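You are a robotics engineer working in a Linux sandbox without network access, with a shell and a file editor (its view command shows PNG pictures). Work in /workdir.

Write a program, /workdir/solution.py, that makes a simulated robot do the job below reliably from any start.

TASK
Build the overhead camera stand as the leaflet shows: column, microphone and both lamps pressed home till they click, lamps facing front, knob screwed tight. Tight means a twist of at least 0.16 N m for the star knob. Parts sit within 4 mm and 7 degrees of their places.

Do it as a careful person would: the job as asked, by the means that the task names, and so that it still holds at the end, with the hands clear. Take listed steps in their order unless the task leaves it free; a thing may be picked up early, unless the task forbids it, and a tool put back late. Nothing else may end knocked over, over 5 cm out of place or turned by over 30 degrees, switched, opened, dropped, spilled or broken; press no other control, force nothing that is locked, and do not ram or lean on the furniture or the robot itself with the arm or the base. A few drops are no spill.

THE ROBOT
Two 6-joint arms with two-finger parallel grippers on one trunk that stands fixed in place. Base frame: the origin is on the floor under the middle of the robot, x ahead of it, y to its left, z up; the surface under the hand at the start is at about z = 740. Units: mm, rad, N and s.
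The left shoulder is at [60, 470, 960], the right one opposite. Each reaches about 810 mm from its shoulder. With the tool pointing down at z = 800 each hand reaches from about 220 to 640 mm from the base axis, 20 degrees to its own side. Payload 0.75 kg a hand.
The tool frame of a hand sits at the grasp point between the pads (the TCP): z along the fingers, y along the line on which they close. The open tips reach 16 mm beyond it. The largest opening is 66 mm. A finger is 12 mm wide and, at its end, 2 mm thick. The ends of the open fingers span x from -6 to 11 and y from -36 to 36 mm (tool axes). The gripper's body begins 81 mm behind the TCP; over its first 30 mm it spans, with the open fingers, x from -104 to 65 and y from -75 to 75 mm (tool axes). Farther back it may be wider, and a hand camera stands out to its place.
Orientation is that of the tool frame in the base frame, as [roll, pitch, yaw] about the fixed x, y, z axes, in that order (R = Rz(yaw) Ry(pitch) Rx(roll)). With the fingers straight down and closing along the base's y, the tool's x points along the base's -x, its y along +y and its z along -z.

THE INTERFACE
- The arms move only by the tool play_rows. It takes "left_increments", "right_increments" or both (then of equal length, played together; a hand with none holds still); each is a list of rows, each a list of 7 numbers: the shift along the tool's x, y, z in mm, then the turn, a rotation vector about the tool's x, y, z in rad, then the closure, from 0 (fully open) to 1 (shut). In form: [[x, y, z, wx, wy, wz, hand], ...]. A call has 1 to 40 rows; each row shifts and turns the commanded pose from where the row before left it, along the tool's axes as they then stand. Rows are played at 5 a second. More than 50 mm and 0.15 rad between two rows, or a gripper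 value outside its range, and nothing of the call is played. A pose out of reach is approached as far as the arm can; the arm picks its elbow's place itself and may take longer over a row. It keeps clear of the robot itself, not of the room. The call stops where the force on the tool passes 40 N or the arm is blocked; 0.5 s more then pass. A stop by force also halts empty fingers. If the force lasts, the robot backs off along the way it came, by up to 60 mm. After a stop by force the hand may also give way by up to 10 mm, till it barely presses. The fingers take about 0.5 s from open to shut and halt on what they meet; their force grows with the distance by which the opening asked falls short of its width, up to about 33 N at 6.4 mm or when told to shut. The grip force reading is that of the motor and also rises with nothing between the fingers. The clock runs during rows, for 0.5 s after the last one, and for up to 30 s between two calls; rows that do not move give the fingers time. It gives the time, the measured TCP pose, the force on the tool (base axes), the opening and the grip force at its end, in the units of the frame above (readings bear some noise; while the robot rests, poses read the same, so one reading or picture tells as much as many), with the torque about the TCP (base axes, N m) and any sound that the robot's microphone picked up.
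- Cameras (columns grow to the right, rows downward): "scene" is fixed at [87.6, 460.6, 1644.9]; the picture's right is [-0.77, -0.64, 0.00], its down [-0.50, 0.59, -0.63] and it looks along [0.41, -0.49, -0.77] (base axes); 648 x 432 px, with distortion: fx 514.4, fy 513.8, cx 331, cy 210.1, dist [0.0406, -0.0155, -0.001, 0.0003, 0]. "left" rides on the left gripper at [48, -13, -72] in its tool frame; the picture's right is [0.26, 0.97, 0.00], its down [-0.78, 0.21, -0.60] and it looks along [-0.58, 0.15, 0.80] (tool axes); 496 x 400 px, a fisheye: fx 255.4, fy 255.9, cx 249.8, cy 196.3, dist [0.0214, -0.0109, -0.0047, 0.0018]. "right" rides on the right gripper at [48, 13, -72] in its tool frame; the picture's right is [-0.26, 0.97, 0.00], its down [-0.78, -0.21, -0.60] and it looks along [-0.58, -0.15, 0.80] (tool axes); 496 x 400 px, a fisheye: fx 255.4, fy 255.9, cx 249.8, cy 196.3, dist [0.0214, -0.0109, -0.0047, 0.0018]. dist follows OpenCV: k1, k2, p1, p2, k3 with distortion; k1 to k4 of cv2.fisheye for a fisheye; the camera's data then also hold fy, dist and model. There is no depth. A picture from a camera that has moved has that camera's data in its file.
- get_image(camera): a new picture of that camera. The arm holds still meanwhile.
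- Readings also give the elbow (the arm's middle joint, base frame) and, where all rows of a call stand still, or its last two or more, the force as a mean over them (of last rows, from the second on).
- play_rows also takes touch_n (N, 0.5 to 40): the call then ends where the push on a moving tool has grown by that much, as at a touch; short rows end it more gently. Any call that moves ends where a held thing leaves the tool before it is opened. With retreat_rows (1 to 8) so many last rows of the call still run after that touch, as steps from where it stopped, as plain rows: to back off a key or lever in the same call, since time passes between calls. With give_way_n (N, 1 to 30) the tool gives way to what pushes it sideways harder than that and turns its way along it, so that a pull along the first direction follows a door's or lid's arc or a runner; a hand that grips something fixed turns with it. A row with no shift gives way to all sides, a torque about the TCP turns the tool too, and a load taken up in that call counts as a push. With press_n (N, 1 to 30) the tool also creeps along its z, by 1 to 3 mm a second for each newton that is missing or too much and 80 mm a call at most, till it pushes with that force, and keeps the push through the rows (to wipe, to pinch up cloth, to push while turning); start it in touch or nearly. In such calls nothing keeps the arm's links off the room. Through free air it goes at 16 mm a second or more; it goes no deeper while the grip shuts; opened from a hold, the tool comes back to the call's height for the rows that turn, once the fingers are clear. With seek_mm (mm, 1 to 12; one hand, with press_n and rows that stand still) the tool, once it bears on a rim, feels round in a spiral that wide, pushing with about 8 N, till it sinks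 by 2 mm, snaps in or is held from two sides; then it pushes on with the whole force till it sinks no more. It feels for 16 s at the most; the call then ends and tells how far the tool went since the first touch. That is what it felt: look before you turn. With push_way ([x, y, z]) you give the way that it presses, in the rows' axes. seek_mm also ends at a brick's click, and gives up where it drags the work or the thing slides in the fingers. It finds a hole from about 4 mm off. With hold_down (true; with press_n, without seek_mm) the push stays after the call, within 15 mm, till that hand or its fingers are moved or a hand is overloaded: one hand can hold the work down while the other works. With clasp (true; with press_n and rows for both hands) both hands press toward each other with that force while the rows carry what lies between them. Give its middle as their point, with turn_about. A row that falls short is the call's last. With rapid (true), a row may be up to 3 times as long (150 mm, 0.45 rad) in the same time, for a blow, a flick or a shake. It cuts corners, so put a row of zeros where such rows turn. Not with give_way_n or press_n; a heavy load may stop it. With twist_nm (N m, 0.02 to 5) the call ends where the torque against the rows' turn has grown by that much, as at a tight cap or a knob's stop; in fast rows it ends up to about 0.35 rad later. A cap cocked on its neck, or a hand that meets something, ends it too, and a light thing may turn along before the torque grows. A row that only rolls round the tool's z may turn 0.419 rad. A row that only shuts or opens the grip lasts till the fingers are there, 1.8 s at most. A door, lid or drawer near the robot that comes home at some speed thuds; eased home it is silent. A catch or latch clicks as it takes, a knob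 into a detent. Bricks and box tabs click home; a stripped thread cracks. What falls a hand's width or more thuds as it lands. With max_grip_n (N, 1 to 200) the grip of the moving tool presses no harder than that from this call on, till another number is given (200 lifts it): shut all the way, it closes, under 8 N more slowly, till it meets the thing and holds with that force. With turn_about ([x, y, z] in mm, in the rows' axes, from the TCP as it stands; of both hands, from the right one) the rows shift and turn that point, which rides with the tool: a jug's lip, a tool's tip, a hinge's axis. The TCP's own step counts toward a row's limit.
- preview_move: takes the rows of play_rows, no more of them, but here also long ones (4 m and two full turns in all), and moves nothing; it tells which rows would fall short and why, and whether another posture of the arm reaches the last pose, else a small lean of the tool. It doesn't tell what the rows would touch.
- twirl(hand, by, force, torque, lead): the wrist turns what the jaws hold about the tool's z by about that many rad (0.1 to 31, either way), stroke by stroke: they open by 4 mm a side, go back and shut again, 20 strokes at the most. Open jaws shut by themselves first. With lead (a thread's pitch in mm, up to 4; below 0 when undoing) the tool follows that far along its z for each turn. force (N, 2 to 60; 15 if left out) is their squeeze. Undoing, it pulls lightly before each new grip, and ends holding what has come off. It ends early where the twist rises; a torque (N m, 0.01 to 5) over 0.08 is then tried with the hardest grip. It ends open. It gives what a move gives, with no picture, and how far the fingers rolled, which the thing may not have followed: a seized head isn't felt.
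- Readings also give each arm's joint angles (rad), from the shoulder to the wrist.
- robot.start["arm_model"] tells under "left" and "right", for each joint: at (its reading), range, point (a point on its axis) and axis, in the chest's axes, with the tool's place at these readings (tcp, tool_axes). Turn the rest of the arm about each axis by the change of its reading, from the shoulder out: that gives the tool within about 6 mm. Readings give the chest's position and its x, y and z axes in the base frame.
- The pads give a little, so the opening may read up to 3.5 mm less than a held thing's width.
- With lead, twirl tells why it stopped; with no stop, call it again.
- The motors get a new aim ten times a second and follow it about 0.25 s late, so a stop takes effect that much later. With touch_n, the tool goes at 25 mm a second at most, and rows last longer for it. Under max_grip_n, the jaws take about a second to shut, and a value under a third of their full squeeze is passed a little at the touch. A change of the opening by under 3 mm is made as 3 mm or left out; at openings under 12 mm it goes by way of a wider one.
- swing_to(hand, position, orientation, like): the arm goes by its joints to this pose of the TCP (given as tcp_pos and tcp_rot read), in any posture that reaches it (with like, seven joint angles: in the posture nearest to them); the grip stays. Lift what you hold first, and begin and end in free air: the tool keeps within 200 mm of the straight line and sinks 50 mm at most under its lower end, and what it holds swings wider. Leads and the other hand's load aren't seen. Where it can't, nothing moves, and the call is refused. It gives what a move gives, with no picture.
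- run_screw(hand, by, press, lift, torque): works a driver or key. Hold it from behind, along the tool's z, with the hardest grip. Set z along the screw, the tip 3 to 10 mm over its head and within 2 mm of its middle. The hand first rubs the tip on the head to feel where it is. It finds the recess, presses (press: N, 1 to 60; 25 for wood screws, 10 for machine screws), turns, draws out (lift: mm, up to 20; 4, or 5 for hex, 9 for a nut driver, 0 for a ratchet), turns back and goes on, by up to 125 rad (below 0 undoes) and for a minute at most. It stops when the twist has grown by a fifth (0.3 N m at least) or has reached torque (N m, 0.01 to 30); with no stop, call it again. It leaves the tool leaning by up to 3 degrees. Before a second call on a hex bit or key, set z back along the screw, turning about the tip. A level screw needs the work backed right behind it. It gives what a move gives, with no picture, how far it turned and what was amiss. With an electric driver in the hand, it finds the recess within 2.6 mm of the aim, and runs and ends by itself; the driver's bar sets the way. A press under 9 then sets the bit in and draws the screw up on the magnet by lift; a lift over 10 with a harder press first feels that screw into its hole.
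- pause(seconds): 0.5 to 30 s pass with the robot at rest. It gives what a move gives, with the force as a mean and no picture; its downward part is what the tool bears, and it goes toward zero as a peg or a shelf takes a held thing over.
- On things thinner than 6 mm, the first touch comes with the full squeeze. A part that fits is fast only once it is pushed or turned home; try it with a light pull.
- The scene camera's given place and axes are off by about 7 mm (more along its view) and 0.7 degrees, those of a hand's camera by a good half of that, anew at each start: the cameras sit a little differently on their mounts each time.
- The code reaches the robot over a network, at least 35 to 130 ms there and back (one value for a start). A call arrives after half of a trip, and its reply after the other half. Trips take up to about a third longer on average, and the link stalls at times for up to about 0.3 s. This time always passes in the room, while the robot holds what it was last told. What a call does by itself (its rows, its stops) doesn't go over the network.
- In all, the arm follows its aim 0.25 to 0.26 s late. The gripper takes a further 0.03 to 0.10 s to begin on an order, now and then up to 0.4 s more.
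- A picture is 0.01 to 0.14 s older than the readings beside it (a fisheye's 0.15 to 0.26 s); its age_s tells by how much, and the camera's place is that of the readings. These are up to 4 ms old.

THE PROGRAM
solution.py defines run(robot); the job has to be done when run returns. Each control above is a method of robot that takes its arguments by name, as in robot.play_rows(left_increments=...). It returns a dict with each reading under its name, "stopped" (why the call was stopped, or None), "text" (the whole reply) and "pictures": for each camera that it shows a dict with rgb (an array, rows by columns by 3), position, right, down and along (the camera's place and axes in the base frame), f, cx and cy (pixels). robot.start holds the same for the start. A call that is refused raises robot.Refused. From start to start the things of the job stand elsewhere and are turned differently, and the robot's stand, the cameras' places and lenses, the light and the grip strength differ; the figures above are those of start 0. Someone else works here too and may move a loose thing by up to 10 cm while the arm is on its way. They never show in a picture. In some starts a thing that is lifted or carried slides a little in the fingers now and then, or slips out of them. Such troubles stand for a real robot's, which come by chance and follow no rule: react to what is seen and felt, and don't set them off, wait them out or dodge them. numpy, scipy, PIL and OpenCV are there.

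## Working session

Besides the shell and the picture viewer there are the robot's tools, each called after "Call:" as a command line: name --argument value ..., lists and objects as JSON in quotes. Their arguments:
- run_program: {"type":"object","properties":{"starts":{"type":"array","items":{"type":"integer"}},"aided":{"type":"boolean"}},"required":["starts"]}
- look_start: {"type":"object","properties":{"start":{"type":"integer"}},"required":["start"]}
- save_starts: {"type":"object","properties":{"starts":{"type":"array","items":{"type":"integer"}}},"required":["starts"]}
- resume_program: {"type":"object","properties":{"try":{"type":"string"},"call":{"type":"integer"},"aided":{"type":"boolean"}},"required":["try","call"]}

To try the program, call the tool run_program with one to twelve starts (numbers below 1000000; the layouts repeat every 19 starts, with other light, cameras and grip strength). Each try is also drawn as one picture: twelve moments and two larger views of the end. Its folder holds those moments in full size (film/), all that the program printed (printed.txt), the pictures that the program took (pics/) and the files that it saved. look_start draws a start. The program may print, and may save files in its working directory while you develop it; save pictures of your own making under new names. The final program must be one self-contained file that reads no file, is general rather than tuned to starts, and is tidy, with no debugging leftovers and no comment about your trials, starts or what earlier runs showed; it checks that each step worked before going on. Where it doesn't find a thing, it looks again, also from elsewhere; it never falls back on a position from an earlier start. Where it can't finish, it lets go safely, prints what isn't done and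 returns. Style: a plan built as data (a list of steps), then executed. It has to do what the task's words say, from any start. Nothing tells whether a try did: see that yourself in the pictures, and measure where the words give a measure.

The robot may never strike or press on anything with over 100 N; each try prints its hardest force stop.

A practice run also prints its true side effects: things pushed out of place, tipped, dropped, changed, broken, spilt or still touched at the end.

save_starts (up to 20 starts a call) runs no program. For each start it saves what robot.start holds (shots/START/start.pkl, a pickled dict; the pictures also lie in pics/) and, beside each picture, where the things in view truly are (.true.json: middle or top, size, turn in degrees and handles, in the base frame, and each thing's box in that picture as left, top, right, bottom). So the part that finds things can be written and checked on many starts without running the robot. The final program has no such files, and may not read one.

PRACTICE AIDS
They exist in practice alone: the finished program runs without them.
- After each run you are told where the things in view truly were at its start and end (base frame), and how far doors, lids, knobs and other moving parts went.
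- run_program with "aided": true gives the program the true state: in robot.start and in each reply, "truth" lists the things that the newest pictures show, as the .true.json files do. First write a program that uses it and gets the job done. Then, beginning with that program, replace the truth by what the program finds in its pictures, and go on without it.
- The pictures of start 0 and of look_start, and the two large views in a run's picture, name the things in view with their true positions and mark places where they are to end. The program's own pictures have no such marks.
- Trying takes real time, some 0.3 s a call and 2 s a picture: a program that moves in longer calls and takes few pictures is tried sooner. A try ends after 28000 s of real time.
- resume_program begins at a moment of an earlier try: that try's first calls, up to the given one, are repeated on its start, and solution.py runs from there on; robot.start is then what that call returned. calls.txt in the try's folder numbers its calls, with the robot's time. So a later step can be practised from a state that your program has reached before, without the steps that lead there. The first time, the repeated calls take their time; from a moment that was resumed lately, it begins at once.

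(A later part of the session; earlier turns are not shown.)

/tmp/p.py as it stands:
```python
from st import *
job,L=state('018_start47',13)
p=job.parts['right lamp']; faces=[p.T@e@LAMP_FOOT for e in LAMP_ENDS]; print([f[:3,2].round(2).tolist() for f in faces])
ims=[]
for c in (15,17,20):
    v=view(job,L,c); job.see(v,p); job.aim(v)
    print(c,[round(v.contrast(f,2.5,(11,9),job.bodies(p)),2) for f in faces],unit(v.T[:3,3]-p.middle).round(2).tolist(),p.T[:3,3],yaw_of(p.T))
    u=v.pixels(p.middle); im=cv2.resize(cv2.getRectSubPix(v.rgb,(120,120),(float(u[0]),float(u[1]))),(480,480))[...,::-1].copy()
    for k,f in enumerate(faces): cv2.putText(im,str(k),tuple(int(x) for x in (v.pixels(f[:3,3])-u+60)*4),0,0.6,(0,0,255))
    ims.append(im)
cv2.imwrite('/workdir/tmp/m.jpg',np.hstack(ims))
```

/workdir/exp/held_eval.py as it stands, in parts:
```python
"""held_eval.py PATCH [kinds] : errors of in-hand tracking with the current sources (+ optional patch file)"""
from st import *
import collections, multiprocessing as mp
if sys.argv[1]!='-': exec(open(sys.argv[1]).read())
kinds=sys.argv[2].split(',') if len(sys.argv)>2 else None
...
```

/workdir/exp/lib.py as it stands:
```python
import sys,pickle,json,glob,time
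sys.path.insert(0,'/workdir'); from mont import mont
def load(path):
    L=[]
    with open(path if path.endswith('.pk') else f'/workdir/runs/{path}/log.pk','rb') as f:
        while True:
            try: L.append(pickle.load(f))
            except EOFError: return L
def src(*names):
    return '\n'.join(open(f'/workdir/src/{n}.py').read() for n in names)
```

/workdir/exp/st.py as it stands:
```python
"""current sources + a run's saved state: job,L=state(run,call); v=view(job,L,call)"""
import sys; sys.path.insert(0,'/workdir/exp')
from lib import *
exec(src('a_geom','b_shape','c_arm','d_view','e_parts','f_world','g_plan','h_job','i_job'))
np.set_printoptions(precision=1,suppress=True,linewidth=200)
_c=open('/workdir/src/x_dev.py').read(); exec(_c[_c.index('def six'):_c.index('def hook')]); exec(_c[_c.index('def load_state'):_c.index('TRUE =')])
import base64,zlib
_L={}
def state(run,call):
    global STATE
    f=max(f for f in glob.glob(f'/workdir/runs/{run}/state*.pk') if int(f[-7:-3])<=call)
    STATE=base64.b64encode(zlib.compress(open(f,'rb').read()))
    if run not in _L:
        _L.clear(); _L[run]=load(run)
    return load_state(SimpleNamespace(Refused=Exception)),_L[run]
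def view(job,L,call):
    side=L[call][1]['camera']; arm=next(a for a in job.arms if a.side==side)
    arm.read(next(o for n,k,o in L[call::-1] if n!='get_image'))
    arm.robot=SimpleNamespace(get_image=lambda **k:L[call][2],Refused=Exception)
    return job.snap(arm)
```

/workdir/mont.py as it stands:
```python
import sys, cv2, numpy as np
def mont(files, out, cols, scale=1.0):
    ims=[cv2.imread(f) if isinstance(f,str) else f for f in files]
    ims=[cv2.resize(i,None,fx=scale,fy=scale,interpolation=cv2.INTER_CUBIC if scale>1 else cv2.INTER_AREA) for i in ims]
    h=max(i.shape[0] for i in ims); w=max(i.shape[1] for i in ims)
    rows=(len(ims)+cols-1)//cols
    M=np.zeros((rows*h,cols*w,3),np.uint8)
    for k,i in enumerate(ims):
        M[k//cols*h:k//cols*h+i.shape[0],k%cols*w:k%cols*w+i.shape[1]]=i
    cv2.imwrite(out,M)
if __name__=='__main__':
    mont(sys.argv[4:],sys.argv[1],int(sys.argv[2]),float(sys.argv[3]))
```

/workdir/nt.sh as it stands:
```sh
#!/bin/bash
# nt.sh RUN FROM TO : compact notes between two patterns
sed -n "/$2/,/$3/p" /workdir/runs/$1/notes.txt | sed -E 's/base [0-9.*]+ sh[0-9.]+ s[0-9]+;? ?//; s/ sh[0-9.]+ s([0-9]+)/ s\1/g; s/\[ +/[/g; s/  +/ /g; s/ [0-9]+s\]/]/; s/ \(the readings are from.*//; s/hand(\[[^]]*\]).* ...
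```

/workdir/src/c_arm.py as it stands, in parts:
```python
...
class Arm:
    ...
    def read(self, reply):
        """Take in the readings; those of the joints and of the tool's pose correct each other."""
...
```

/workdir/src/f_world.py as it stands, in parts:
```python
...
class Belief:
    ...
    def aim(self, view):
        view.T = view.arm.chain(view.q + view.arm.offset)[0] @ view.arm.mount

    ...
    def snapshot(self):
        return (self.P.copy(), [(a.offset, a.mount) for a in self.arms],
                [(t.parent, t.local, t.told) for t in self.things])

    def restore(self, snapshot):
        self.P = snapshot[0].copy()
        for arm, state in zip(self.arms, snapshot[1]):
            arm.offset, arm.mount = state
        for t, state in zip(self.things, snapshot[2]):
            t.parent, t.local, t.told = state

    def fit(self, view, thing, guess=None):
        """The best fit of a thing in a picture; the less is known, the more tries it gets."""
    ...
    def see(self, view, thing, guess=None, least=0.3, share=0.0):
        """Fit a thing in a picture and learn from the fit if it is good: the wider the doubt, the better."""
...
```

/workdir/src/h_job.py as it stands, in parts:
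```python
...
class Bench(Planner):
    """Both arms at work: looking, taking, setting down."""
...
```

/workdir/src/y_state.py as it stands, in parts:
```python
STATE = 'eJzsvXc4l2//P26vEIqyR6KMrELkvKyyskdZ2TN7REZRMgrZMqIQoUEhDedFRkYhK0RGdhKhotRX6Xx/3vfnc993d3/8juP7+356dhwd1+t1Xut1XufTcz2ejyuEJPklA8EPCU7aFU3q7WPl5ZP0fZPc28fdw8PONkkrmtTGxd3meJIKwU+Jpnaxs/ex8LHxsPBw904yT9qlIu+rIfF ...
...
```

```bash
cd /workdir; cat src/f_world.py
```

```text
# ---------------------------------------------------------------- what is known of the bench
class Thing:
    """A part or a board. Its pose is kept relative to what carries it: a hand, a part, or nothing.
    A part that is built in has a home on its carrier, and some play there. A part whose outline is the
    same from front and back is told once its looks have shown which is which; it is tumbled while it may be
    lying on any end. Its origin is where it was picked up, its witness the arm that saw it last."""

    def __init__(self, name, kind=None):
        self.name, self.kind = name, kind or name
        self.shape = SHAPES[self.kind]
        self.parent, self.local, self.pivot = None, None, np.zeros(3)
        self.home, self.play, self.place = None, None, np.array([450.0, 0, TABLE])
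        self.told, self.tumbled, self.origin, self.witness = False, False, None, None

    @property
    def known(self):
        return self.local is not None and (not isinstance(self.parent, Thing) or self.parent.known)

    @property
    def seated(self):
        return self.home is not None

    @property
    def root(self):
        return self.parent.root if isinstance(self.parent, Thing) else self

    @property
    def T(self):
        return self.local if self.parent is None else self.parent.T @ self.local

    @property
    def middle(self):
        return carry(self.T, self.shape.bounds.mean(0))


class Belief:
    """A Kalman filter over the arms' joint errors, the cameras' mounts and the things' poses."""

    def __init__(self, arms, things):
        self.arms, self.things = arms, things
        keys = [*arms, *[(arm, 'mount') for arm in arms], *things]
        self.slot = {key: slice(6 * i, 6 * i + 6) for i, key in enumerate(keys)}
        self.P = np.eye(6 * len(keys))
        self.corner, self.leaflet = np.array([190.0, -680.0]), np.array([np.inf, -np.inf])
        for arm in arms:
            self.forget(arm, np.full(6, 0.035))
            self.forget((arm, 'mount'), spread(4.5, 4.5, 0.35, 0.35))

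    def forget(self, key, sigma):
        i = self.slot[key]
        self.P[i, :], self.P[:, i] = 0, 0
        self.doubt(key, sigma)

    def doubt(self, key, sigma, pivot=None):
        """Add to the uncertainty; a pivot is the point of a thing about which it may have turned."""
        M = np.diag(sigma) if pivot is None else lever(-key.local[:3, :3] @ pivot) * sigma
        self.P[self.slot[key], self.slot[key]] += M @ M.T

    def doubt_waists(self, sigma):
        """Doubt whether the arms agree: both may be turned about their waists, each with what it has seen."""
        way = np.zeros(len(self.P))
        for arm in self.arms:
            way[self.slot[arm].start] = 1
        for t in self.things:
            if t.known and t.witness and not t.parent:
                way[self.slot[t]] = np.r_[np.cross(EZ, t.T[:3, 3] - t.witness.shoulder), EZ]
        self.P += np.outer(way, way) * (sigma / norm(self.arms[0].shoulder - self.arms[1].shoulder)) ** 2

    def put(self, thing, T, sigma, parent=None):
        thing.parent, thing.local = parent, T if parent is None else inv(parent.T) @ T
        self.forget(thing, sigma)

    def bodies(self, *without):
        return [(t.shape, t.T) for t in self.things if t.known and t not in without]

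    def aim(self, view):
        view.T = view.arm.chain(view.q + view.arm.offset)[0] @ view.arm.mount

    def effect(self, view, thing, origin):
        """How errors in the state show as a nudge of a thing (or the fingers) in front of a camera."""
        A = np.zeros((6, len(self.P)))
        tool, J = view.arm.chain(view.q + view.arm.offset)[:2]
        A[:, self.slot[view.arm, 'mount']] = -lever(origin - view.T[:3, 3]) @ np.kron(np.eye(2), tool[:3, :3])
        while isinstance(thing, Thing):
            axes = np.eye(3) if thing.parent is None else thing.parent.T[:3, :3]
            A[:, self.slot[thing]] = lever(origin - thing.T[:3, 3]) @ np.kron(np.eye(2), axes)
            thing = thing.parent
        if thing is not view.arm:
            A[:, self.slot[view.arm]] = -lever(origin - tool[:3, 3]) @ J
        return A

    def cover(self, view, thing):
        A = self.effect(view, thing, thing.T[:3, 3])
        return A @ self.P @ A.T

    def learn(self, view, thing, fit):
        """Take in a fit of a thing, or of an arm's own fingers."""
        seen = inv(view.T) @ fit.T
        A = self.effect(view, thing, fit.T[:3, 3])
        cover = A @ self.P @ A.T
        gain = self.P @ A.T @ np.linalg.inv(cover)
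        for _ in range(2):
            change = gain @ gap(view.T @ seen, thing.T)
            for arm in self.arms:
                arm.offset = arm.offset + change[self.slot[arm]]
                arm.mount = nudged(arm.mount, change[self.slot[arm, 'mount']])
            for t in self.things:
                if t.local is not None:
                    t.local = nudged(t.local, change[self.slot[t]])
            self.aim(view)
        self.P -= gain @ (cover - np.linalg.inv(np.linalg.inv(cover) + fit.knowledge)) @ gain.T
        self.P = (self.P + self.P.T) / 2

    def snapshot(self):
        return (self.P.copy(), [(a.offset, a.mount) for a in self.arms],
                [(t.parent, t.local, t.told) for t in self.things])

    def restore(self, snapshot):
        self.P = snapshot[0].copy()
        for arm, state in zip(self.arms, snapshot[1]):
            arm.offset, arm.mount = state
        for t, state in zip(self.things, snapshot[2]):
            t.parent, t.local, t.told = state

    def fit(self, view, thing, guess=None):
        """The best fit of a thing in a picture; the less is known, the more tries it gets."""
        self.aim(view)
        cover, others, best = self.cover(view, thing), self.bodies(thing), None
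        doubt = np.sqrt(np.trace(cover[:3, :3]))
        for seed in range(1 + int(min(doubt / 4, 7 if thing.kind in GROUND else 2))):
            fit = view.align(thing.shape, thing.T, cover, others, best.T if best and seed % 2 else guess, seed)
            if fit and (fit.share > 0.2 or fit.count > 40):
                fit.doubt = doubt
                best = max(best or fit, fit, key=lambda f: f.score / (1 + f.spill))
            if best and (best.edges > 0.85 or best.score < 0.15):
                break
        return best

    def see(self, view, thing, guess=None, least=0.3, share=0.0):
        """Fit a thing in a picture and learn from the fit if it is good: the wider the doubt, the better."""
        fit = self.fit(view, thing, guess)
        if fit is not None:
            sharp = fit.edges > 0.7 and fit.agree > least / 2
            fair = fit.score > least and fit.edges > 0.4 + 0.2 * ramp(fit.doubt, 4, 10) * (guess is None)
            fit.good = fit.surprise < 6 and (sharp or fair) and (fit.doubt < 12 or fit.share > share)
            if fit.good:
                self.learn(view, thing, fit)
                thing.root.witness = view.arm
                if thing.kind in SIDED:
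                    self.tell_sides(view, thing, fit)
        return fit

    def tell_sides(self, view, thing, fit):
        """Turn a thing round where its looks say so: a lamp by its light panel, the camera by its colours."""
        others, ways = view.in_line(thing.shape, thing.T, self.bodies(thing)), (fit.T, fit.T @ HALF_TURN)
        ratings = colours = [view.colours(thing.shape, T, others)[0] for T in ways]
        if thing.kind == 'lamp':
            panels = np.array([view.contrast(T @ LAMP_FRONT, 10, (16.3, 16.3), others) for T in ways])
            near = norm(thing.middle - view.T[:3, 3]) < 250
            ratings = 1.0 * (panels > 0.5) - near * (panels < 0.15)
        if ratings[1] > ratings[0] + 0.08:
            thing.local, fit.score = thing.local @ HALF_TURN, fit.edges * colours[1]
        thing.told = thing.told or abs(ratings[1] - ratings[0]) > 0.08

    def floor(self, points):
        """The height of the table, board or base plate under each point."""
        z = np.full(len(points), TABLE)
        for t in self.things:
            if t.kind in GROUND and t.known:
                plate = t.shape.solids[0]
                z[(np.abs(carry(inv(t.T), points)[:, :2]) < plate.half[:2]).all(1)] = TABLE + plate.hi[2]
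        return z

    def telling(self, view, paint, others):
        """The pixels of a paint that nothing known explains and that lie before the table."""
        x, y, _ = view.on_level(np.mgrid[0:view.height:4, 0:view.width:4][::-1].reshape(2, -1).T, TABLE).T
        table = (x > self.corner[0] - 10) & (y > self.corner[1] - 60)
        if paint in GREYS:
            table &= (x < self.leaflet[0] + 40) | (y > self.leaflet[1])
        table = cv2.resize(np.uint8(table.reshape(len(view.free[::4]), -1)), (view.width, view.height))
        return view.unexplained(paint, others) * table

    def guesses(self, thing, views, centre, radius, mistakes, lying, count):
        """Poses near a place, but not at some others, at which the pictures have a thing's colours."""
        cell, size = 4.0, thing.shape.size
        axes = [np.arange(max(c - radius, lo) - size / 2, min(c + radius, hi) + size / 2, cell)
                for c, lo, hi in zip(centre, self.corner, (780, 680))]
        grid = np.stack([*np.meshgrid(*axes, indexing='ij'), np.zeros([len(a) for a in axes])], -1)
        allowed = (grid[..., :2] > self.corner).all(-1)
        for place in mistakes:
            allowed &= np.linalg.norm(grid[..., :2] - place[:2], axis=-1) > 30
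        level = thing.kind in GROUND
        grid[..., 2] = TABLE if level else self.floor(grid.reshape(-1, 3)).reshape(grid.shape[:2])
        core, pad = thing.shape.core(90 if level else 40), int(size / 2 / cell) + 2
        riders = [t for t in self.things if t.root is thing and t is not thing]
        extra = [(carry(inv(thing.T) @ t.T, point), paint) for t in riders for point, paint in t.shape.core(20)]
        core += [(point, paint) for point, paint in extra if paint not in GREYS and norm(point[:2]) < size / 2]
        others = self.bodies(thing, *riders)
        for view in views:
            self.aim(view)
        ratings = {paint: [self.telling(view, paint, others) for view in views] for paint in {p for _, p in core}}
        layers = {}

        def layer(paint, height):
            if (paint, height) not in layers:
                total, seen = 0.02 * 255 * 0.3, 0.02
                for view, rating in zip(views, ratings[paint]):
                    uv = view.pixels(grid + height * EZ).astype(np.float32)
                    free = cv2.remap(view.free, uv, None, cv2.INTER_NEAREST)
                    total, seen = total + cv2.remap(rating, uv, None, cv2.INTER_LINEAR) * free, seen + free
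                layers[paint, height] = np.pad(np.float32(total / seen / 255), pad)
            return layers[paint, height]

        found, fold = [], HABITS[thing.kind][0]
        for number, stance in enumerate(stances(thing.kind)):
            if lying != (number > 0):
                continue
            period = 360 if number else 360 / fold if fold else 1
            for yaw in np.arange(0, period, 20 if size < 100 else 5):
                T = flat(0, 0, 0, yaw) @ stance
                score = np.zeros(grid.shape[:2], np.float32)
                for point, paint in core:
                    x, y, z = carry(T, point)
                    i, j = pad + round(x / cell), pad + round(y / cell)
                    score += layer(paint, 7 * int(z / 7) + 3)[i:i + score.shape[0], j:j + score.shape[1]]
                score = cv2.GaussianBlur(score, (0, 0), 0.8) * allowed / len(core)
                for _ in range(3):
                    i, j = np.unravel_index(score.argmax(), score.shape)
                    found.append((score[i, j], number, yaw, period, shifted(T, grid[i, j])))
                    score[max(i - 7, 0):i + 8, max(j - 7, 0):j + 8] = 0
        kept = []
        for score, number, yaw, period, T in sorted(found, key=lambda f: -f[0]):
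            if score < 0.25 or len(kept) == count:
                break
            near = [(n, y, apart(T, other)[0]) for n, y, other in kept if apart(T, other)[0] < 40]
            alike = any(n == number and abs(wrap(yaw - y, period)) < min(25, 2500 / size) and d < 25 for n, y, d in near)
            if len(near) < 0.7 * count and not alike:
                kept.append((number, yaw, T))
        return [T for _, _, T in kept]

    def weigh(self, thing, views, guess, parent, sigma):
        """Take a thing to be near a guessed pose, or in a place on its parent, and rate that by the pictures.
        Gives the rating and the number of marks that it rests on."""
        if parent is None:
            level = thing.kind in GROUND
            tilt = 0.1 if level else 1.5 if tilt_of(guess) < 1 else 6
            sigma = spread(25, 0.3 if level else 8, tilt, min(25, 1500 / thing.shape.size))
            thing.told = False
        self.put(thing, guess, sigma, parent)
        for view in views:
            self.aim(view)
        shown = [(v.marks(thing.shape, guess, self.bodies(thing)), v) for v in views]
        shown = sorted([(m.weight.sum() * m.share, v) for m, v in shown if m.share > 0.25], key=lambda s: -s[0])
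        total, count, shares = 0.0, 1e-6, 0.0
        for i, (_, view) in enumerate(shown[:3]):
            fit = self.see(view, thing, None if i or parent else guess, least=0.15)
            if fit is not None:
                total += fit.count * fit.score / (1 + fit.spill)
                count, shares = count + fit.count, shares + fit.share
                if total / count < 0.2:
                    break
        return total / count * min(1.0, 0.55 + 0.55 * shares), count

    def choose(self, thing, views, guesses, least, parent=None, sigma=None):
        """Settle on the best of some guesses, if the pictures bear it out. Gives its rating, or else 0."""
        before = after = self.snapshot()
        best = rating = 0.0
        for guess in guesses:
            score, count = self.weigh(thing, views, guess, parent, sigma)
            score -= 0.03 * (tilt_of(guess) > 10)
            evidence = (score - 0.25) * (1 if parent else count)
            if score > least and evidence > 1.04 * best:
                best, rating, after = evidence, score, self.snapshot()
            self.restore(before)
            if rating > 0.68 and tilt_of(guess) < 10:
                break
        self.restore(after)
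        return rating

    def find(self, thing, views, centre, radius, mistakes=()):
        """Search the pictures for a thing, where it stood before and near a place. Gives the find's rating."""
        former = [T for T in (thing.T if thing.known else None, thing.origin) if T is not None]
        guesses = [T for T in former if all(norm((T[:3, 3] - place)[:2]) > 30 for place in mistakes)]
        for way in ((False, 7), (True, 10 + 3 * len(HABITS[thing.kind][1]))):
            guesses += self.guesses(thing, views, centre, radius, mistakes, *way)
        thing.tumbled = thing.kind == 'lamp'
        return self.choose(thing, views, guesses, 0.33)
```

```bash
cd /workdir; kill -- -$(cat /tmp/bash_jobs.1000/837bcb235e69/pid); sleep 1; cd exp; time OMP_NUM_THREADS=1 python3 held_eval.py - battery
```

```text
multiprocessing.pool.RemoteTraceback: 
"""
Traceback (most recent call last):
  File "/workdir/exp/held_eval.py", line 12, in one
    STATE=base64.b64encode(zlib.compress(c['state'])); job=load_state(SimpleNamespace(Refused=Exception)); part=job.parts[c['name']]
                                                           ~~~~~~~~~~^^^^^^^^^^^^^^^^^^^^^^^^^^^^^^^^^^^^
  File "<string>", line 3, in load_state
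NameError: name 'STATE' is not defined. Did you mean: 'SEATS'?
"""

The above exception was the direct cause of the following exception:

Traceback (most recent call last):
  File "/workdir/exp/held_eval.py", line 23, in <module>
    with mp.Pool(2) as p: R=sum(p.map(one,sorted(glob.glob('/workdir/tmp/held/*.pk')),1),[])
                                ~~~~~^^^^^^^^^^^^^^^^^^^^^^^^^^^^^^^^^^^^^^^^^^^^^^^^^^^
NameError: name 'STATE' is not defined

real	0m1.349s
user	0m0.719s
sys	0m0.742s
```

```bash
cd /workdir; cat exp/st.py; sed -n 1,200p src/x_dev.py | grep -n "def load_state" -A28
```

```text
"""current sources + a run's saved state: job,L=state(run,call); v=view(job,L,call)"""
import sys; sys.path.insert(0,'/workdir/exp')
from lib import *
exec(src('a_geom','b_shape','c_arm','d_view','e_parts','f_world','g_plan','h_job','i_job'))
np.set_printoptions(precision=1,suppress=True,linewidth=200)
_c=open('/workdir/src/x_dev.py').read(); exec(_c[_c.index('def six'):_c.index('def hook')]); exec(_c[_c.index('def load_state'):_c.index('TRUE =')])
import base64,zlib
_L={}
def state(run,call):
    global STATE
    f=max(f for f in glob.glob(f'/workdir/runs/{run}/state*.pk') if int(f[-7:-3])<=call)
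    STATE=base64.b64encode(zlib.compress(open(f,'rb').read()))
    if run not in _L:
        _L.clear(); _L[run]=load(run)
    return load_state(SimpleNamespace(Refused=Exception)),_L[run]
def view(job,L,call):
    side=L[call][1]['camera']; arm=next(a for a in job.arms if a.side==side)
    arm.read(next(o for n,k,o in L[call::-1] if n!='get_image'))
    arm.robot=SimpleNamespace(get_image=lambda **k:L[call][2],Refused=Exception)
    return job.snap(arm)
78:def load_state(robot):
79-    import base64, zlib
80-    st = pickle.loads(zlib.decompress(base64.b64decode(STATE)))
81-    job = Job(SimpleNamespace(start=st['start']))
82-    def deref(x):
83-        if type(x) is tuple and x and isinstance(x[0], str) and x[0] == '@arm': return next(a for a in job.arms if a.side == x[1])
84-        if type(x) is tuple and x and isinstance(x[0], str) and x[0] == '@thing': return next(t for t in job.things if t.name == x[1])
85-        if type(x) is list: return [deref(y) for y in x]
86-        return x
87-    for o, d in [(job, st['job']), *zip(job.arms, st['arms']), *zip(job.things, st['things'])]:
88-        vars(o).update({k: deref(v) for k, v in d.items()})
89-    for o in [job, *job.arms]:
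90-        o.robot = robot
91-    robot.first = st['start']
92-    return job
93-
94-
95-TRUE = {'base': 'camera stand base', 'battery': 'battery pack', 'boom': 'camera boom', 'camera': 'small camera', 'column': 'square column', 'lamp': 'little lamp', 'knob': 'star knob'}
96-CUR = [None]
97-
98-
99-def truth_of(t):
100-    return min([x for x in ROBOT.last.get('truth') or [] if x['name'] == TRUE.get(t.kind, t.kind)], key=lambda x: norm(x['centre'] - t.middle), default=None)
101-
102-
103-def after_look(job, v, arm, *w):
104-    out = [f'stand {v.stand:.2f}' + ' BELIED' * bool(v.belied)] if v.stand else ['BELIED'] if v.belied else []
105-    for t in dict.fromkeys([*w, *[arm.load] * bool(arm.load)]):
106-        f = v.fits.get(t)
```

```bash
cd /workdir/exp; python3 - <<'E'
s=open('held_eval.py').read()
s=s.replace("from st import *\n","from st import *\nimport st\n").replace("exec(open(sys.argv[1]).read())","exec(open(sys.argv[1]).read(),vars(st))").replace("        STATE=base64","        st.STATE=base64")
open('held_eval.py','w').write(s)
E
time OMP_NUM_THREADS=1 python3 held_eval.py - battery
```

```text
battery        139 mean [ 0.8 -0.5  0.4 -0.7] sd [1.8 2.1 1.9 2.  1.1] max [ 8.8  9.   6.7 11.5  4.7] edges 0.77 none 1
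016_start14 80 battery [ 2.3 -2.3 -1.4  0.6 -0.2  0.7] 1
016_start24 67 battery [-1.2  3.2 -0.6 -0.1 -0.2  0.9] 1
017_start43 65 battery [ 1.8 -0.   0.7  4.   0.1  0.7] 3
017_start45 62 battery [-3.7  0.7 -0.8  0.6  0.   0.8] 2
017_start51 62 battery [ 1.5 -3.7 -0.9  0.1 -0.1  0.8] 1
017_start52 106 battery [-0.3  4.8 -2.   0.6 -0.2  0.9] 7
019_start56 113 battery [ 0.6  3.1 -0.3  0.2 -0.2  0.7] 1
019_start59 48 battery [ 2.3 -2.   4.6  3.9  1.7  0.8] 16
019_start60 62 battery [-0.7  4.5 -1.4  0.9 -0.3  0.8] 1
019_start61 62 battery [-1.6  3.2 -1.3  0.8  0.2  0.7] 1
real	0m17.601s
user	0m32.661s
sys	0m0.909s
```

```bash
cd /workdir/exp; cat > /tmp/pA.py <<'E'
SLIDES = np.r_[0.4, 0.1, 0.4, 0.003, 0.01, 0.003], np.r_[4, 0.3, 4, 0.01, 0.17, 0.01], np.r_[9, 1.5, 9, 0.1, 0.4, 0.1]
E
cat > /tmp/pB.py <<'E'
SLIDES = np.r_[0.4, 0.1, 0.4, 0.003, 0.01, 0.003], np.r_[4, 0.3, 4, 0.01, 0.17, 0.01], np.r_[9, 1.5, 9, 0.1, 0.4, 0.1]
def track(self, view, things, doubts):
        before, best = self.snapshot(), (-1.0, None, {})
        held = isinstance(things[0].parent, Arm) if things else False
        for doubt in doubts:
            doubt()
            fits = {t: fit for t in things for fit in [self.see(view, t)] if fit}
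            counts = np.array([fit.count for fit in fits.values()])
            edges = counts @ [fit.edges * fit.good for fit in fits.values()] / max(counts.sum(), 1)
            if edges > best[0] + 0.06:
                best = edges, self.snapshot() if edges else before, fits
            self.restore(before)
            if not fits or edges > (0.88 if held else 0.72):
                break
        self.restore(best[1])
        self.aim(view)
        view.fits.update({t: fit for t, fit in best[2].items() if fit.good})
        return best[0]
Bench.track=track
E
for p in A B; do echo == $p; OMP_NUM_THREADS=1 python3 held_eval.py /tmp/p$p.py battery; done
```

```text
== A
battery        139 mean [ 0.6 -0.3  0.2  0.2] sd [1.2 1.5 1.2 1.2 0.8] max [4.4 6.2 5.5 6.2 3.6] edges 0.78 none 0
016_start14 80 battery [ 1.7 -2.5 -0.9  0.5  0.2  0.7] 1
016_start24 67 battery [-1.2  3.2 -0.6 -0.1 -0.2  0.9] 1
017_start45 62 battery [-3.7  0.8 -0.9  0.6  0.   0.8] 1
017_start51 62 battery [ 1.5 -3.7 -0.9  0.2 -0.1  0.8] 1
017_start52 106 battery [-0.3  4.8 -2.   0.6 -0.2  0.9] 1
019_start56 113 battery [ 0.6  3.1 -0.2  0.2 -0.2  0.7] 1
019_start59 48 battery [ 2.9 -2.4  5.5  2.8  2.3  0.8] 8
019_start60 62 battery [-0.7  4.5 -1.4  0.9 -0.3  0.8] 1
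019_start61 62 battery [-1.6  3.2 -1.4  0.8  0.1  0.7] 1
== B
battery        139 mean [ 0.9 -0.5  0.5  0.2] sd [1.3 1.8 1.3 1.7 0.9] max [ 6.2  8.1  5.5 10.4  4.4] edges 0.81 none 1
016_start14 80 battery [ 1.7 -2.5 -0.9  0.5  0.2  0.7] 1
016_start24 67 battery [-1.2  3.2 -0.6 -0.1 -0.2  0.9] 1
017_start45 62 battery [-3.7  0.8 -0.9  0.6  0.   0.8] 1
017_start51 62 battery [ 1.5 -3.7 -0.9  0.2 -0.1  0.8] 1
017_start52 106 battery [-0.3  4.8 -2.   0.6 -0.2  0.9] 1
019_start56 113 battery [ 0.6  3.1 -0.2  0.2 -0.2  0.7] 1
019_start59 48 battery [ 2.9 -2.4  5.5  2.8  2.3  0.8] 9
019_start60 62 battery [-0.7  4.5 -1.4  0.9 -0.3  0.8] 1
019_start61 62 battery [-1.6  3.2 -1.4  0.8  0.1  0.7] 1
```

```bash
cd /workdir; cat src/d_view.py | sed -n 95,317p
```

```text
    def silhouette(self):
        """A copy that shows only the wood, without the gaps that the parts leave in it."""
        view = copy(self)
        wood = cv2.morphologyEx(self.paints['wood'] * self.free, cv2.MORPH_OPEN, disc(5))
        wood = cv2.morphologyEx(wood, cv2.MORPH_CLOSE, disc(45))
        view.smooth = cv2.GaussianBlur(np.dstack([wood] * 3).astype(np.float32), (0, 0), 1.2)
        view.paints = dict(self.paints, wood=wood)
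        return view

    def border(self, solid, T):
        """The outline, in pixels, of the box round a solid."""
        corners = carry(T, list(product(*zip(solid.lo, solid.hi))))
        if (carry(inv(self.T), corners)[:, 2] < 3).any():
            return None
        share = np.linspace(0, 1, 5)[:, None]
        points = np.vstack([a + share * (b - a) for a, b in rim(corners, self.T)])
        return np.rint(self.pixels(points)).astype(np.int32)

    def unexplained(self, paint, bodies):
        """The pixels of a paint that stand out and belong to none of these bodies."""
        rating = self.paints[paint].copy()
        if paint in GREYS:
            rating = cv2.multiply(rating, self.paints['odd'], scale=1 / 255)
        alike = GREYS if paint in GREYS else (paint,)
        for shape, T in bodies:
            for solid in shape.solids:
                border = self.border(solid, T) if solid.paint in alike else None
                if border is not None:
                    cv2.fillPoly(rating, [border], 0)
                    cv2.polylines(rating, [border], True, 0, 3)
        return rating

    def colours(self, shape, T, others):
        """How well the picture's colours bear out a shape, from 0 to 1."""
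        uv = self.pixels(carry(T, shape.corners))
        lo, hi = uv.min(0), uv.max(0)
        lo, hi = np.maximum(lo - 0.15 * (hi - lo), 0), np.minimum(hi + 0.15 * (hi - lo), self.free.shape[::-1])
        uv = np.mgrid[lo[0]:hi[0]:28j, lo[1]:hi[1]:28j].reshape(2, -1).T
        uv = uv[self.at(self.free, uv) > 0]
        eye, rays = self.T[:3, 3], self.rays(uv)
        depth = shape.hit(carry(inv(T), eye), rays @ T[:3, :3])
        inside = np.isfinite(depth.min(0))
        shown = inside & ~self.hidden(eye + rays * np.minimum(depth.min(0), 1e4)[:, None], others)
        agree, count = 0.0, 0.0
        for i, solid in enumerate(shape.solids):
            if solid.paint:
                own = uv[shown & (depth.argmin(0) == i)]
                agree, count = agree + self.at(self.paints[solid.paint], own).sum() / 255, count + len(own)
        paint = shape.solids[0].paint
        spill = 0 if paint in GREYS else self.at(self.unexplained(paint, others), uv[~inside]).sum() / 255
        return float(agree / max(count, 1)), float(spill / max(count, 1))

    def contrast(self, face, inner, outer, bodies):
        """By how much, as a logarithm, a square round the middle of a face is lighter than the darker part of a
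        frame round it; nan where the face doesn't show. The face's z points outward, the frame has two half widths."""
        square = np.array([(x, y, 0) for x, y in product(np.linspace(-1, 1, 5), repeat=2)])
        points = carry(face, np.vstack([square * inner, square[np.abs(square).max(1) == 1] * (*outer, 0)]))
        uv, sight = self.pixels(points), self.T[:3, 3] - face[:3, 3]
        shown = (self.at(self.free, uv) > 0) & ~self.hidden(points, bodies)
        light = np.where(shown, np.log(self.at(self.smooth, uv)[:, :2].mean(1) + 2), np.nan)
        if unit(sight) @ face[:3, 2] < max(0.18, norm(sight) / 850) or min(shown[:25].mean(), shown[25:].mean()) < 0.5:
            return np.nan
        return float(np.nanmean(light[:25]) - np.nanpercentile(light[25:], 30))

    def hidden(self, points, bodies, slack=1.2):
        """Which points lie behind one of the bodies, given as (shape, pose)."""
        eye = self.T[:3, 3]
        rays = points - eye
        reach = 1 - slack / np.linalg.norm(rays, axis=1)
        out = np.zeros(len(points), bool)
        for shape, T in bodies:
            if shape.solids and len(points):
                out |= shape.hit(carry(inv(T), eye), rays @ T[:3, :3]).min(0) < reach
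        return out

    def in_line(self, shape, T, bodies):
        """Those of the bodies that may stand between the camera and a shape."""
        def cone(shape, T):
            sight = carry(T, shape.bounds.mean(0)) - self.T[:3, 3]
            return unit(sight), np.arcsin(shape.size / 2 / norm(sight)) if norm(sight) > shape.size / 2 else np.pi
        if not shape.solids:
            return []
        sight, width = cone(shape, T)
        return [body for body in bodies for other, extra in [cone(*body)]
                if np.arccos(np.clip(sight @ other, -1, 1)) < width + extra]

    def marks(self, shape, T, others=(), spacing=3.5):
        """The points of a shape's lines that this picture shows."""
        rows = shape.outline(carry(inv(T), self.T[:3, 3]))
        index = np.nonzero(rows[:, 9] > 0)[0]
        rows = rows[index]
        X = carry(T, rows[:, :3])
        uv = self.pixels(X)
        step = self.pixels(X + 0.5 * rows[:, 3:6] @ T[:3, :3].T) - uv
        pitch = 2 * np.linalg.norm(step, axis=1) * shape.pitch
        stride = np.clip(np.rint(spacing / np.maximum(pitch, 0.1)), 1, 8).astype(int)
        keep = index % stride == 0
        keep[keep] = ~self.hidden(carry(T, rows[keep, 6:9]), [(shape, T)])
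        whole = (rows[keep, 9] * stride[keep]).sum()
        keep &= self.at(self.free, uv) > 0
        keep[keep] = ~self.hidden(X[keep], others)
        X, uv, normal = X[keep], uv[keep], unit(step[keep])[:, ::-1] * [-1, 1]
        pull = np.stack([((self.pixels(X + 0.01 * e) - uv) * normal).sum(1) * 100 for e in np.eye(3)], 1)
        return SimpleNamespace(uv=uv, normal=normal, weight=rows[keep, 9], line=rows[keep, 10].astype(int),
                               share=(rows[keep, 9] * stride[keep]).sum() / max(whole, 1e-6),
                               scale=np.linalg.norm(pull, axis=1), pull=np.c_[pull, np.cross(X - T[:3, 3], pull)])

    def edges(self, marks, reach):
        """Offsets along each mark's normal, and how strong an edge lies at each."""
        d = np.arange(-reach - 1, reach + 1.01, 0.5)
        spots = (marks.uv[:, None] + d[None, :, None] * marks.normal[:, None]).astype(np.float32)
        along = (marks.normal[:, None, ::-1] * [1, -1]).astype(np.float32)
        colour = sum(cv2.remap(self.smooth, spots + s * along, None, cv2.INTER_LINEAR,
                               borderMode=cv2.BORDER_REPLICATE) for s in (-1.2, 0, 1.2)) / 3
        slope = (colour[:, 2:] - colour[:, :-2]) / np.sqrt(colour[:, 1:-1].mean(2, keepdims=True) + 12)
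        total, count = slope.copy(), np.ones(len(slope))
        same = (marks.line[1:] == marks.line[:-1]) & (np.linalg.norm(np.diff(marks.uv, axis=0), axis=1) < 9)
        total[1:] += slope[:-1] * same[:, None, None]
        total[:-1] += slope[1:] * same[:, None, None]
        count[1:] += same
        count[:-1] += same
        slope = total / count[:, None, None]
        grey = slope.mean(2, keepdims=True)
        strength = np.sqrt(grey[..., 0] ** 2 + 2.0 * ((slope - grey) ** 2).mean(2))
        strength *= self.at(self.free, spots[:, 1:-1])
        a, b, c = strength[:, :-2], strength[:, 1:-1], strength[:, 2:]
        peak = (b > a) & (b >= c) & (a > 0) & (c > 0)
        return d[2:-2] + peak * 0.25 * (a - c) / np.minimum(a - 2 * b + c, -1e-6), peak * b

    def match(self, marks, width):
        """For each mark the offset of the likeliest edge, and how clear that edge is (0 to 1)."""
        d, strength = self.edges(marks, np.ceil(2.2 * width + 1))
        clear = clearness(strength)
        best = np.argmax(clear * strength ** 0.3 * np.exp(-0.5 * (d / width) ** 2), axis=1)
        rows = np.arange(len(d))
        return d[rows, best], clear[rows, best]

    def scan(self, marks, cover, rng):
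        """Of the nudges that a covariance allows, the one that lays most marks on edges."""
        width = np.sqrt(((marks.pull @ cover) * marks.pull).sum(1)).mean()
        reach = np.ceil(min(3 * width + 3, 45))
        clear = clearness(self.edges(marks, reach)[1], 0.45).astype(np.float32)
        stiff = np.linalg.inv(cover)
        mean, rows = np.zeros(6), np.arange(len(clear))
        for blur in np.geomspace(max(1.0, width / 3), 0.8, 3):
            near = cv2.dilate(clear, np.ones((1, 2 * int(blur) + 1), np.uint8))
            near = cv2.blur(cv2.dilate(near, np.ones((1, 3), np.uint8)), (2 * int(blur) + 3, 1))
            near[:, [0, -1]] = near.mean(1, keepdims=True)
            tries = mean + rng.standard_normal((500, 6)) @ np.linalg.cholesky(cover).T
            tries[0] = mean
            at = np.clip(np.rint(2 * (tries @ marks.pull.T + reach)).astype(int), 0, near.shape[1] - 1)
            score = near[rows, at] @ marks.weight / marks.weight.sum() - 0.004 * ((tries @ stiff) * tries).sum(1)
            best = tries[np.argsort(-score)[:20]]
            mean, cover = best[0], np.cov(best.T) + 0.02 * cover
        return mean

    def align(self, shape, start, cover, others=(), guess=None, seed=0):
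        """Fit a shape to the picture's edges, from a pose known to within a covariance."""
        rng, stiff = np.random.default_rng(seed), np.linalg.inv(cover)
        T, search = start, cover
        if guess is not None:
            near = spread(3 + shape.size / 60, 50, 30, min(12, 900 / shape.size))
            T, search = guess, np.linalg.inv(stiff + np.diag(near ** -2.0))
        others = self.in_line(shape, T, others)
        for width in (0, 0, 1.8, 1.2, 1.0):
            marks = self.marks(shape, T, others)
            if len(marks.uv) < 8:
                return None
            if not width:
                if np.sqrt(((marks.pull @ search) * marks.pull).sum(1)).mean() > 1.2:
                    T, search = nudged(T, self.scan(marks, search, rng)), search / 9
                continue
            grain = 0.55 + 0.16 * marks.scale
            offset, clear = self.match(marks, width * np.median(grain) / 0.8)
            trust = marks.weight * clear / grain ** 2 / (1 + 0.25 * np.bincount(marks.line)[marks.line])
            step, drift = np.zeros(6), gap(T, start)
            for _ in range(4):
                miss = (offset - marks.pull @ step) / grain
                weighted = marks.pull.T * trust / (1 + (miss / width) ** 2) ** 2
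                knowledge = 2 * weighted @ marks.pull
                step = np.linalg.solve(knowledge + stiff, 2 * weighted @ offset - stiff @ drift)
            T = nudged(T, step)
        hit = clear * np.exp(-0.5 * ((offset - marks.pull @ step) / grain) ** 2)
        drift = gap(T, start)
        edges = float(hit @ marks.weight / marks.weight.sum())
        agree, spill = self.colours(shape, T, others) if shape.solids else (1.0, 0.0)
        return SimpleNamespace(T=T, knowledge=knowledge, edges=edges, agree=agree, spill=spill,
                               score=edges * agree, share=marks.share, count=float(marks.weight.sum()),
                               surprise=float(np.sqrt(drift @ stiff @ drift)))


def ramp(x, zero, one):
    return np.clip((np.float32(x) - zero) / (one - zero), 0, 1)


def unlike_table(tones, pale, wood):
    """How much each pixel stands out from the table's top round it, by more than a shadow; on a board, all do."""
    pale = cv2.erode(np.float32(pale), disc(3))[..., None] + np.float32(1e-4)
    table = cv2.blur(tones * pale, (31, 31)) / cv2.blur(pale, (31, 31))[..., None]
    table = cv2.medianBlur(np.uint8(np.where(pale > 0.5, tones, table)), 31)
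    boards = cv2.erode(cv2.morphologyEx(cv2.medianBlur(wood, 3), cv2.MORPH_CLOSE, disc(21), borderValue=0), disc(3))
    change = tones - table
    return np.max([ramp(np.abs(change[..., :2]).max(2), 10, 24), ramp(change[..., 2], 8, 24),
                   ramp(-change[..., 2], 30, 70), boards], axis=0)


def disc(size):
    return cv2.getStructuringElement(cv2.MORPH_ELLIPSE, (size, size))


def rim(points, camera):
    """The pairs of points between which the outline of their hull runs, seen from a camera."""
    x = carry(inv(camera), points)
    flat_view = (x[:, :2] / np.maximum(x[:, 2:], 2)).astype(np.float32)
    hull = points[cv2.convexHull(flat_view, returnPoints=False)[:, 0]]
    return list(zip(hull, np.roll(hull, -1, axis=0)))


def clearness(strength, faint=0.2):
    return strength ** 2 / (strength ** 2 + faint ** 2)
```

```bash
cd /workdir; ./nt.sh 019_start59 'fit battery' 'fit column' 170 | head -50; ls runs/019_start59/v00*.jpg | tr '\n' ' '
```

```text
[37] == do_fit battery cpu 8
[39] look r battery 0.74*0.90 s1
[42] look r battery 0.71*0.87 s1
[44] took battery right cost 0.2 w22 c[0 0 56] open38 lean 0/0 read w21.3 [378.3 -487.5 740. ] t0.5 y-8.6
[45] do_fit short [1.2 0.6 3.1] F [-0.1 -0.2 -4.2]
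[46] look r battery 0.76*0.90 s1 h[2.7 -0. 10. ]
[48] look r stand 0.85; battery 0.78*0.82 s2 miss[3.5 -5.4 29.2] t3.9 y1.8 ERR[2.3 -2. 4.6] tt0/0 h[4.3 1.7 10.4]; base 0.85*0.98 s1
[50] look r stand 0.88; battery 0.78*0.82 s1 miss[2.5 -3.1 20.9] t2.1 y0.4 ERR[2.9 -4.1 4.4] tt4/0 h[4.5 2. 10. ]; base 0.88*0.99 s1
[52] look r stand 0.89; battery 0.62*0.84 s1 miss[-0.2 -1.6 21.9] t0.4 y0.1 ERR[2.9 -2.9 4.4] tt5/0 h[4.5 1.9 9.8]; base 0.89*0.99 s0
[53] work_in short [0.8 -1.3 -11.3] F [-5.8 -6.6 19.9] miss [-2. -0.1 21.3]
[54] stir short [0.5 0.1 -0.1] F [-1.1 -1.6 16.5] miss [-2.1 -0.3 21.4]
[55] stir short [0.6 0.7 0. ] F [-0.9 -1.7 12.2] miss [-1.3 -0.9 21.3]
[57] look r stand 0.89; battery 0.74*0.85 s2 miss[-1. -3.1 19.7] t2.0 y0.5 ERR[3.3 -5.1 2.2] tt5/0 h[6.2 3.4 11.2]; base 0.89*0.98 s0
[58] rise short [0.3 0.5 2.4] F [-0.1 -0.3 -4.3] miss [-0.3 -3.4 24.3]
[60] look r stand 0.88; battery 0.77*0.78 s2 miss[4.5 -3.3 24. ] t4.6 y0.7 ERR[5.1 -6.6 4.3] tt4/0 h[6.8 4.3 9.9]; base 0.88*0.97 s0
[62] look r stand 0.88; battery 0.65*0.73 s1 miss[3.3 -3.6 23.2] t4.0 y0.3 ERR[6.3 -9. 3.6] tt8/0 h[7. 4.7 8.9]; base 0.88*0.99 s0
[64] look r stand 0.87; battery 0.48*0.71 s0 miss[0.7 0.1 23.3] t0.5 y0.0 ERR[6.4 -9. 2.8] tt12/0 h[7. 4.6 9. ]; base 0.87*0.97 s0
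[65] work_in short [0.3 -5.5 -11.1] F [-3.8 0.1 13.6] miss [-7. 0.6 21. ]
[66] stir short [0.1 0.2 -0.2] F [0.3 1. 8.2] miss [-7. 0.4 21.1]
[67] stir short [0. 0.1 0. ] F [0.2 0.1 10. ] miss [-6.8 0.5 21.1]
[69] look r stand 0.85; battery NONE miss[-6.7 0.8 21.2] t1.6 y0.2 ERR[4.1 -8.9 2.7] tt11/0 h[7. 4.6 9. ]; base 0.85*0.98 s0
[71] look r stand 0.86; battery 0.71*0.74 s1 miss[11.7 4.1 24.5] t8.4 y-7.4 ERR[7.8 -6.5 5.6] tt10/0 h[8.4 3.6 6.1]; base 0.86*0.98 s0
[73] look r stand 0.85; battery 0.57*0.76 s1 miss[1.6 1.8 24.9] t0.5 y-0.1 ERR[8.8 -5.6 5.3] tt10/0 h[8.6 3.6 6.3]; base 0.85*0.98 s1
[74] work_in short [-1. -5.7 -13.1] F [-2.4 0.2 15. ] miss [-4.9 2.1 22.9]
[75] stir short [0.7 1.2 0.3] F [-0.7 -2.6 15.5] miss [-3.6 1.1 22.7]
[76] stir short [0.3 0.7 0.1] F [0.1 -0.9 11.7] miss [-2.7 0.6 22.6]
[78] look r stand 0.86; battery 0.78*0.85 s2 miss[-7.4 7.5 24.6] t7.8 y4.4 ERR[2.6 -2.4 5.7] tt7/0 h[5.4 2.6 6.1]; base 0.86*1.00 s1
[81] look r stand 0.83; battery 0.77*0.85 s0 miss[1.7 1.2 32.2] t0.3 y0.4 ERR[2.7 -2.2 6.7] tt1/0 h[5.5 2.7 5.9]; base 0.83*0.98 s0
[83] look r stand 0.88; battery 0.77*0.86 s1 miss[-0.1 0.1 23.8] t0.5 y0.5 ERR[3.1 -2.3 6.3] tt1/0 h[5.6 2.8 5.8]; base 0.88*0.99 s0
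[84] work_in short [0.3 -1.3 -13.3] F [-6.2 -10.7 21.4] miss [-1.9 0.3 23.2]
[85] stir short [1.4 2.1 5.3] F [1.3 0.6 1.2] miss [1.1 -1.5 18. ]
[86] sink short [0.5 -0.6 -2.9] F [-0.8 -1.3 5.4] miss [0.6 -1.4 10.9]
[87] sink short [0.4 0. -6.5] F [-4.9 -6.8 13.1] miss [0.7 -1.2 7.4]
[88] stir short [0. 0.1 0.1] F [-1.6 -3.3 16.5] miss [0.9 -1.5 7.3]
[89] stir short [0.3 0.6 -0. ] F [-0.8 -2.5 13.8] miss [1.6 -2. 7.4]
[91] look r stand 0.89; battery 0.75*0.89 s1 miss[2.2 -1.8 7. ] t0.3 y1.3 ERR[2.9 -2. 6.5] tt2/0 h[5.9 2.8 5.9]; base 0.89*0.99 s1
[92] sink short [0.2 -0.7 -8.8] F [-4.9 -9.1 22.8] miss [1.4 -1.4 6.8]
[93] stir short [0.5 0.6 0.3] F [-1.2 -3.4 13.2] miss [2.3 -2. 6.5]
[94] stir short [0.2 0.7 0. ] F [1.1 -0.6 9.3] miss [3.2 -2.3 6.5]
[96] look r stand 0.87; battery 0.81*0.89 s1 miss[3.1 -2.3 6.5] t0.3 y1.2 ERR[2.9 -2.6 6. ] tt1/0 h[6. 2.7 6. ]; base 0.87*0.98 s0
[97] sink short [-0.1 -0.4 -8.3] F [-4.8 -8.2 22.1] miss [2.5 -1.8 6.3]
[98] stir short [0.1 0.6 0.1] F [-0.4 -2.6 12.3] miss [3.3 -2.1 6.2]
[99] stir short [0.1 0.3 0.2] F [0.4 -0.3 8.7] miss [3.6 -2.3 6. ]
[101] look r stand 0.87; battery 0.79*0.88 s0 miss[3.8 -2.7 6. ] t0.1 y0.9 ERR[3.7 -2.8 5.4] tt0/0 h[6. 2.7 6. ]; base 0.87*0.99 s1
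[106] look r stand 0.85; base 0.85*0.95 s1
[106] choose battery 0.74 at[1.2 -0.4 2.3] t1.8 y-2.2
[106] == do_fit column cpu 15
runs/019_start59/v0008.jpg runs/019_start59/v0010.jpg runs/019_start59/v0012.jpg runs/019_start59/v0018.jpg runs/019_start59/v0020.jpg runs/019_start59/v0022.jpg runs/019_start59/v0025.jpg runs/019_start59/v0028.jpg runs/019_start59/v0037.jpg runs/019_start59/v0039.jpg runs/019_start59/v0042.jpg runs/019_start59/v0046.jpg runs/019_start59/v0048.jpg runs/019_start59/v0050.jpg runs/019_start59/v0052.jpg runs/019_start59/v0057.jpg runs/019_start59/v0060.jpg runs/019_start59/v0062.jpg runs/019_start59/v0064.jpg runs/019_start59/v0069.jpg runs/019_start59/v0071.jpg runs/019_start59/v0073.jpg runs/019_start59/v0078.jpg runs/019_start59/v0081.jpg runs/019_start59/v0083.jpg runs/019_start59/v0091.jpg runs/019_start59/v0096.jpg 
```

```bash
cd /workdir; d=runs/019_start59; python3 mont.py tmp/m.png 2 1.4 $d/v0046.jpg $d/v0048.jpg $d/v0062.jpg $d/v0083.jpg
```

```text
(no output)
```

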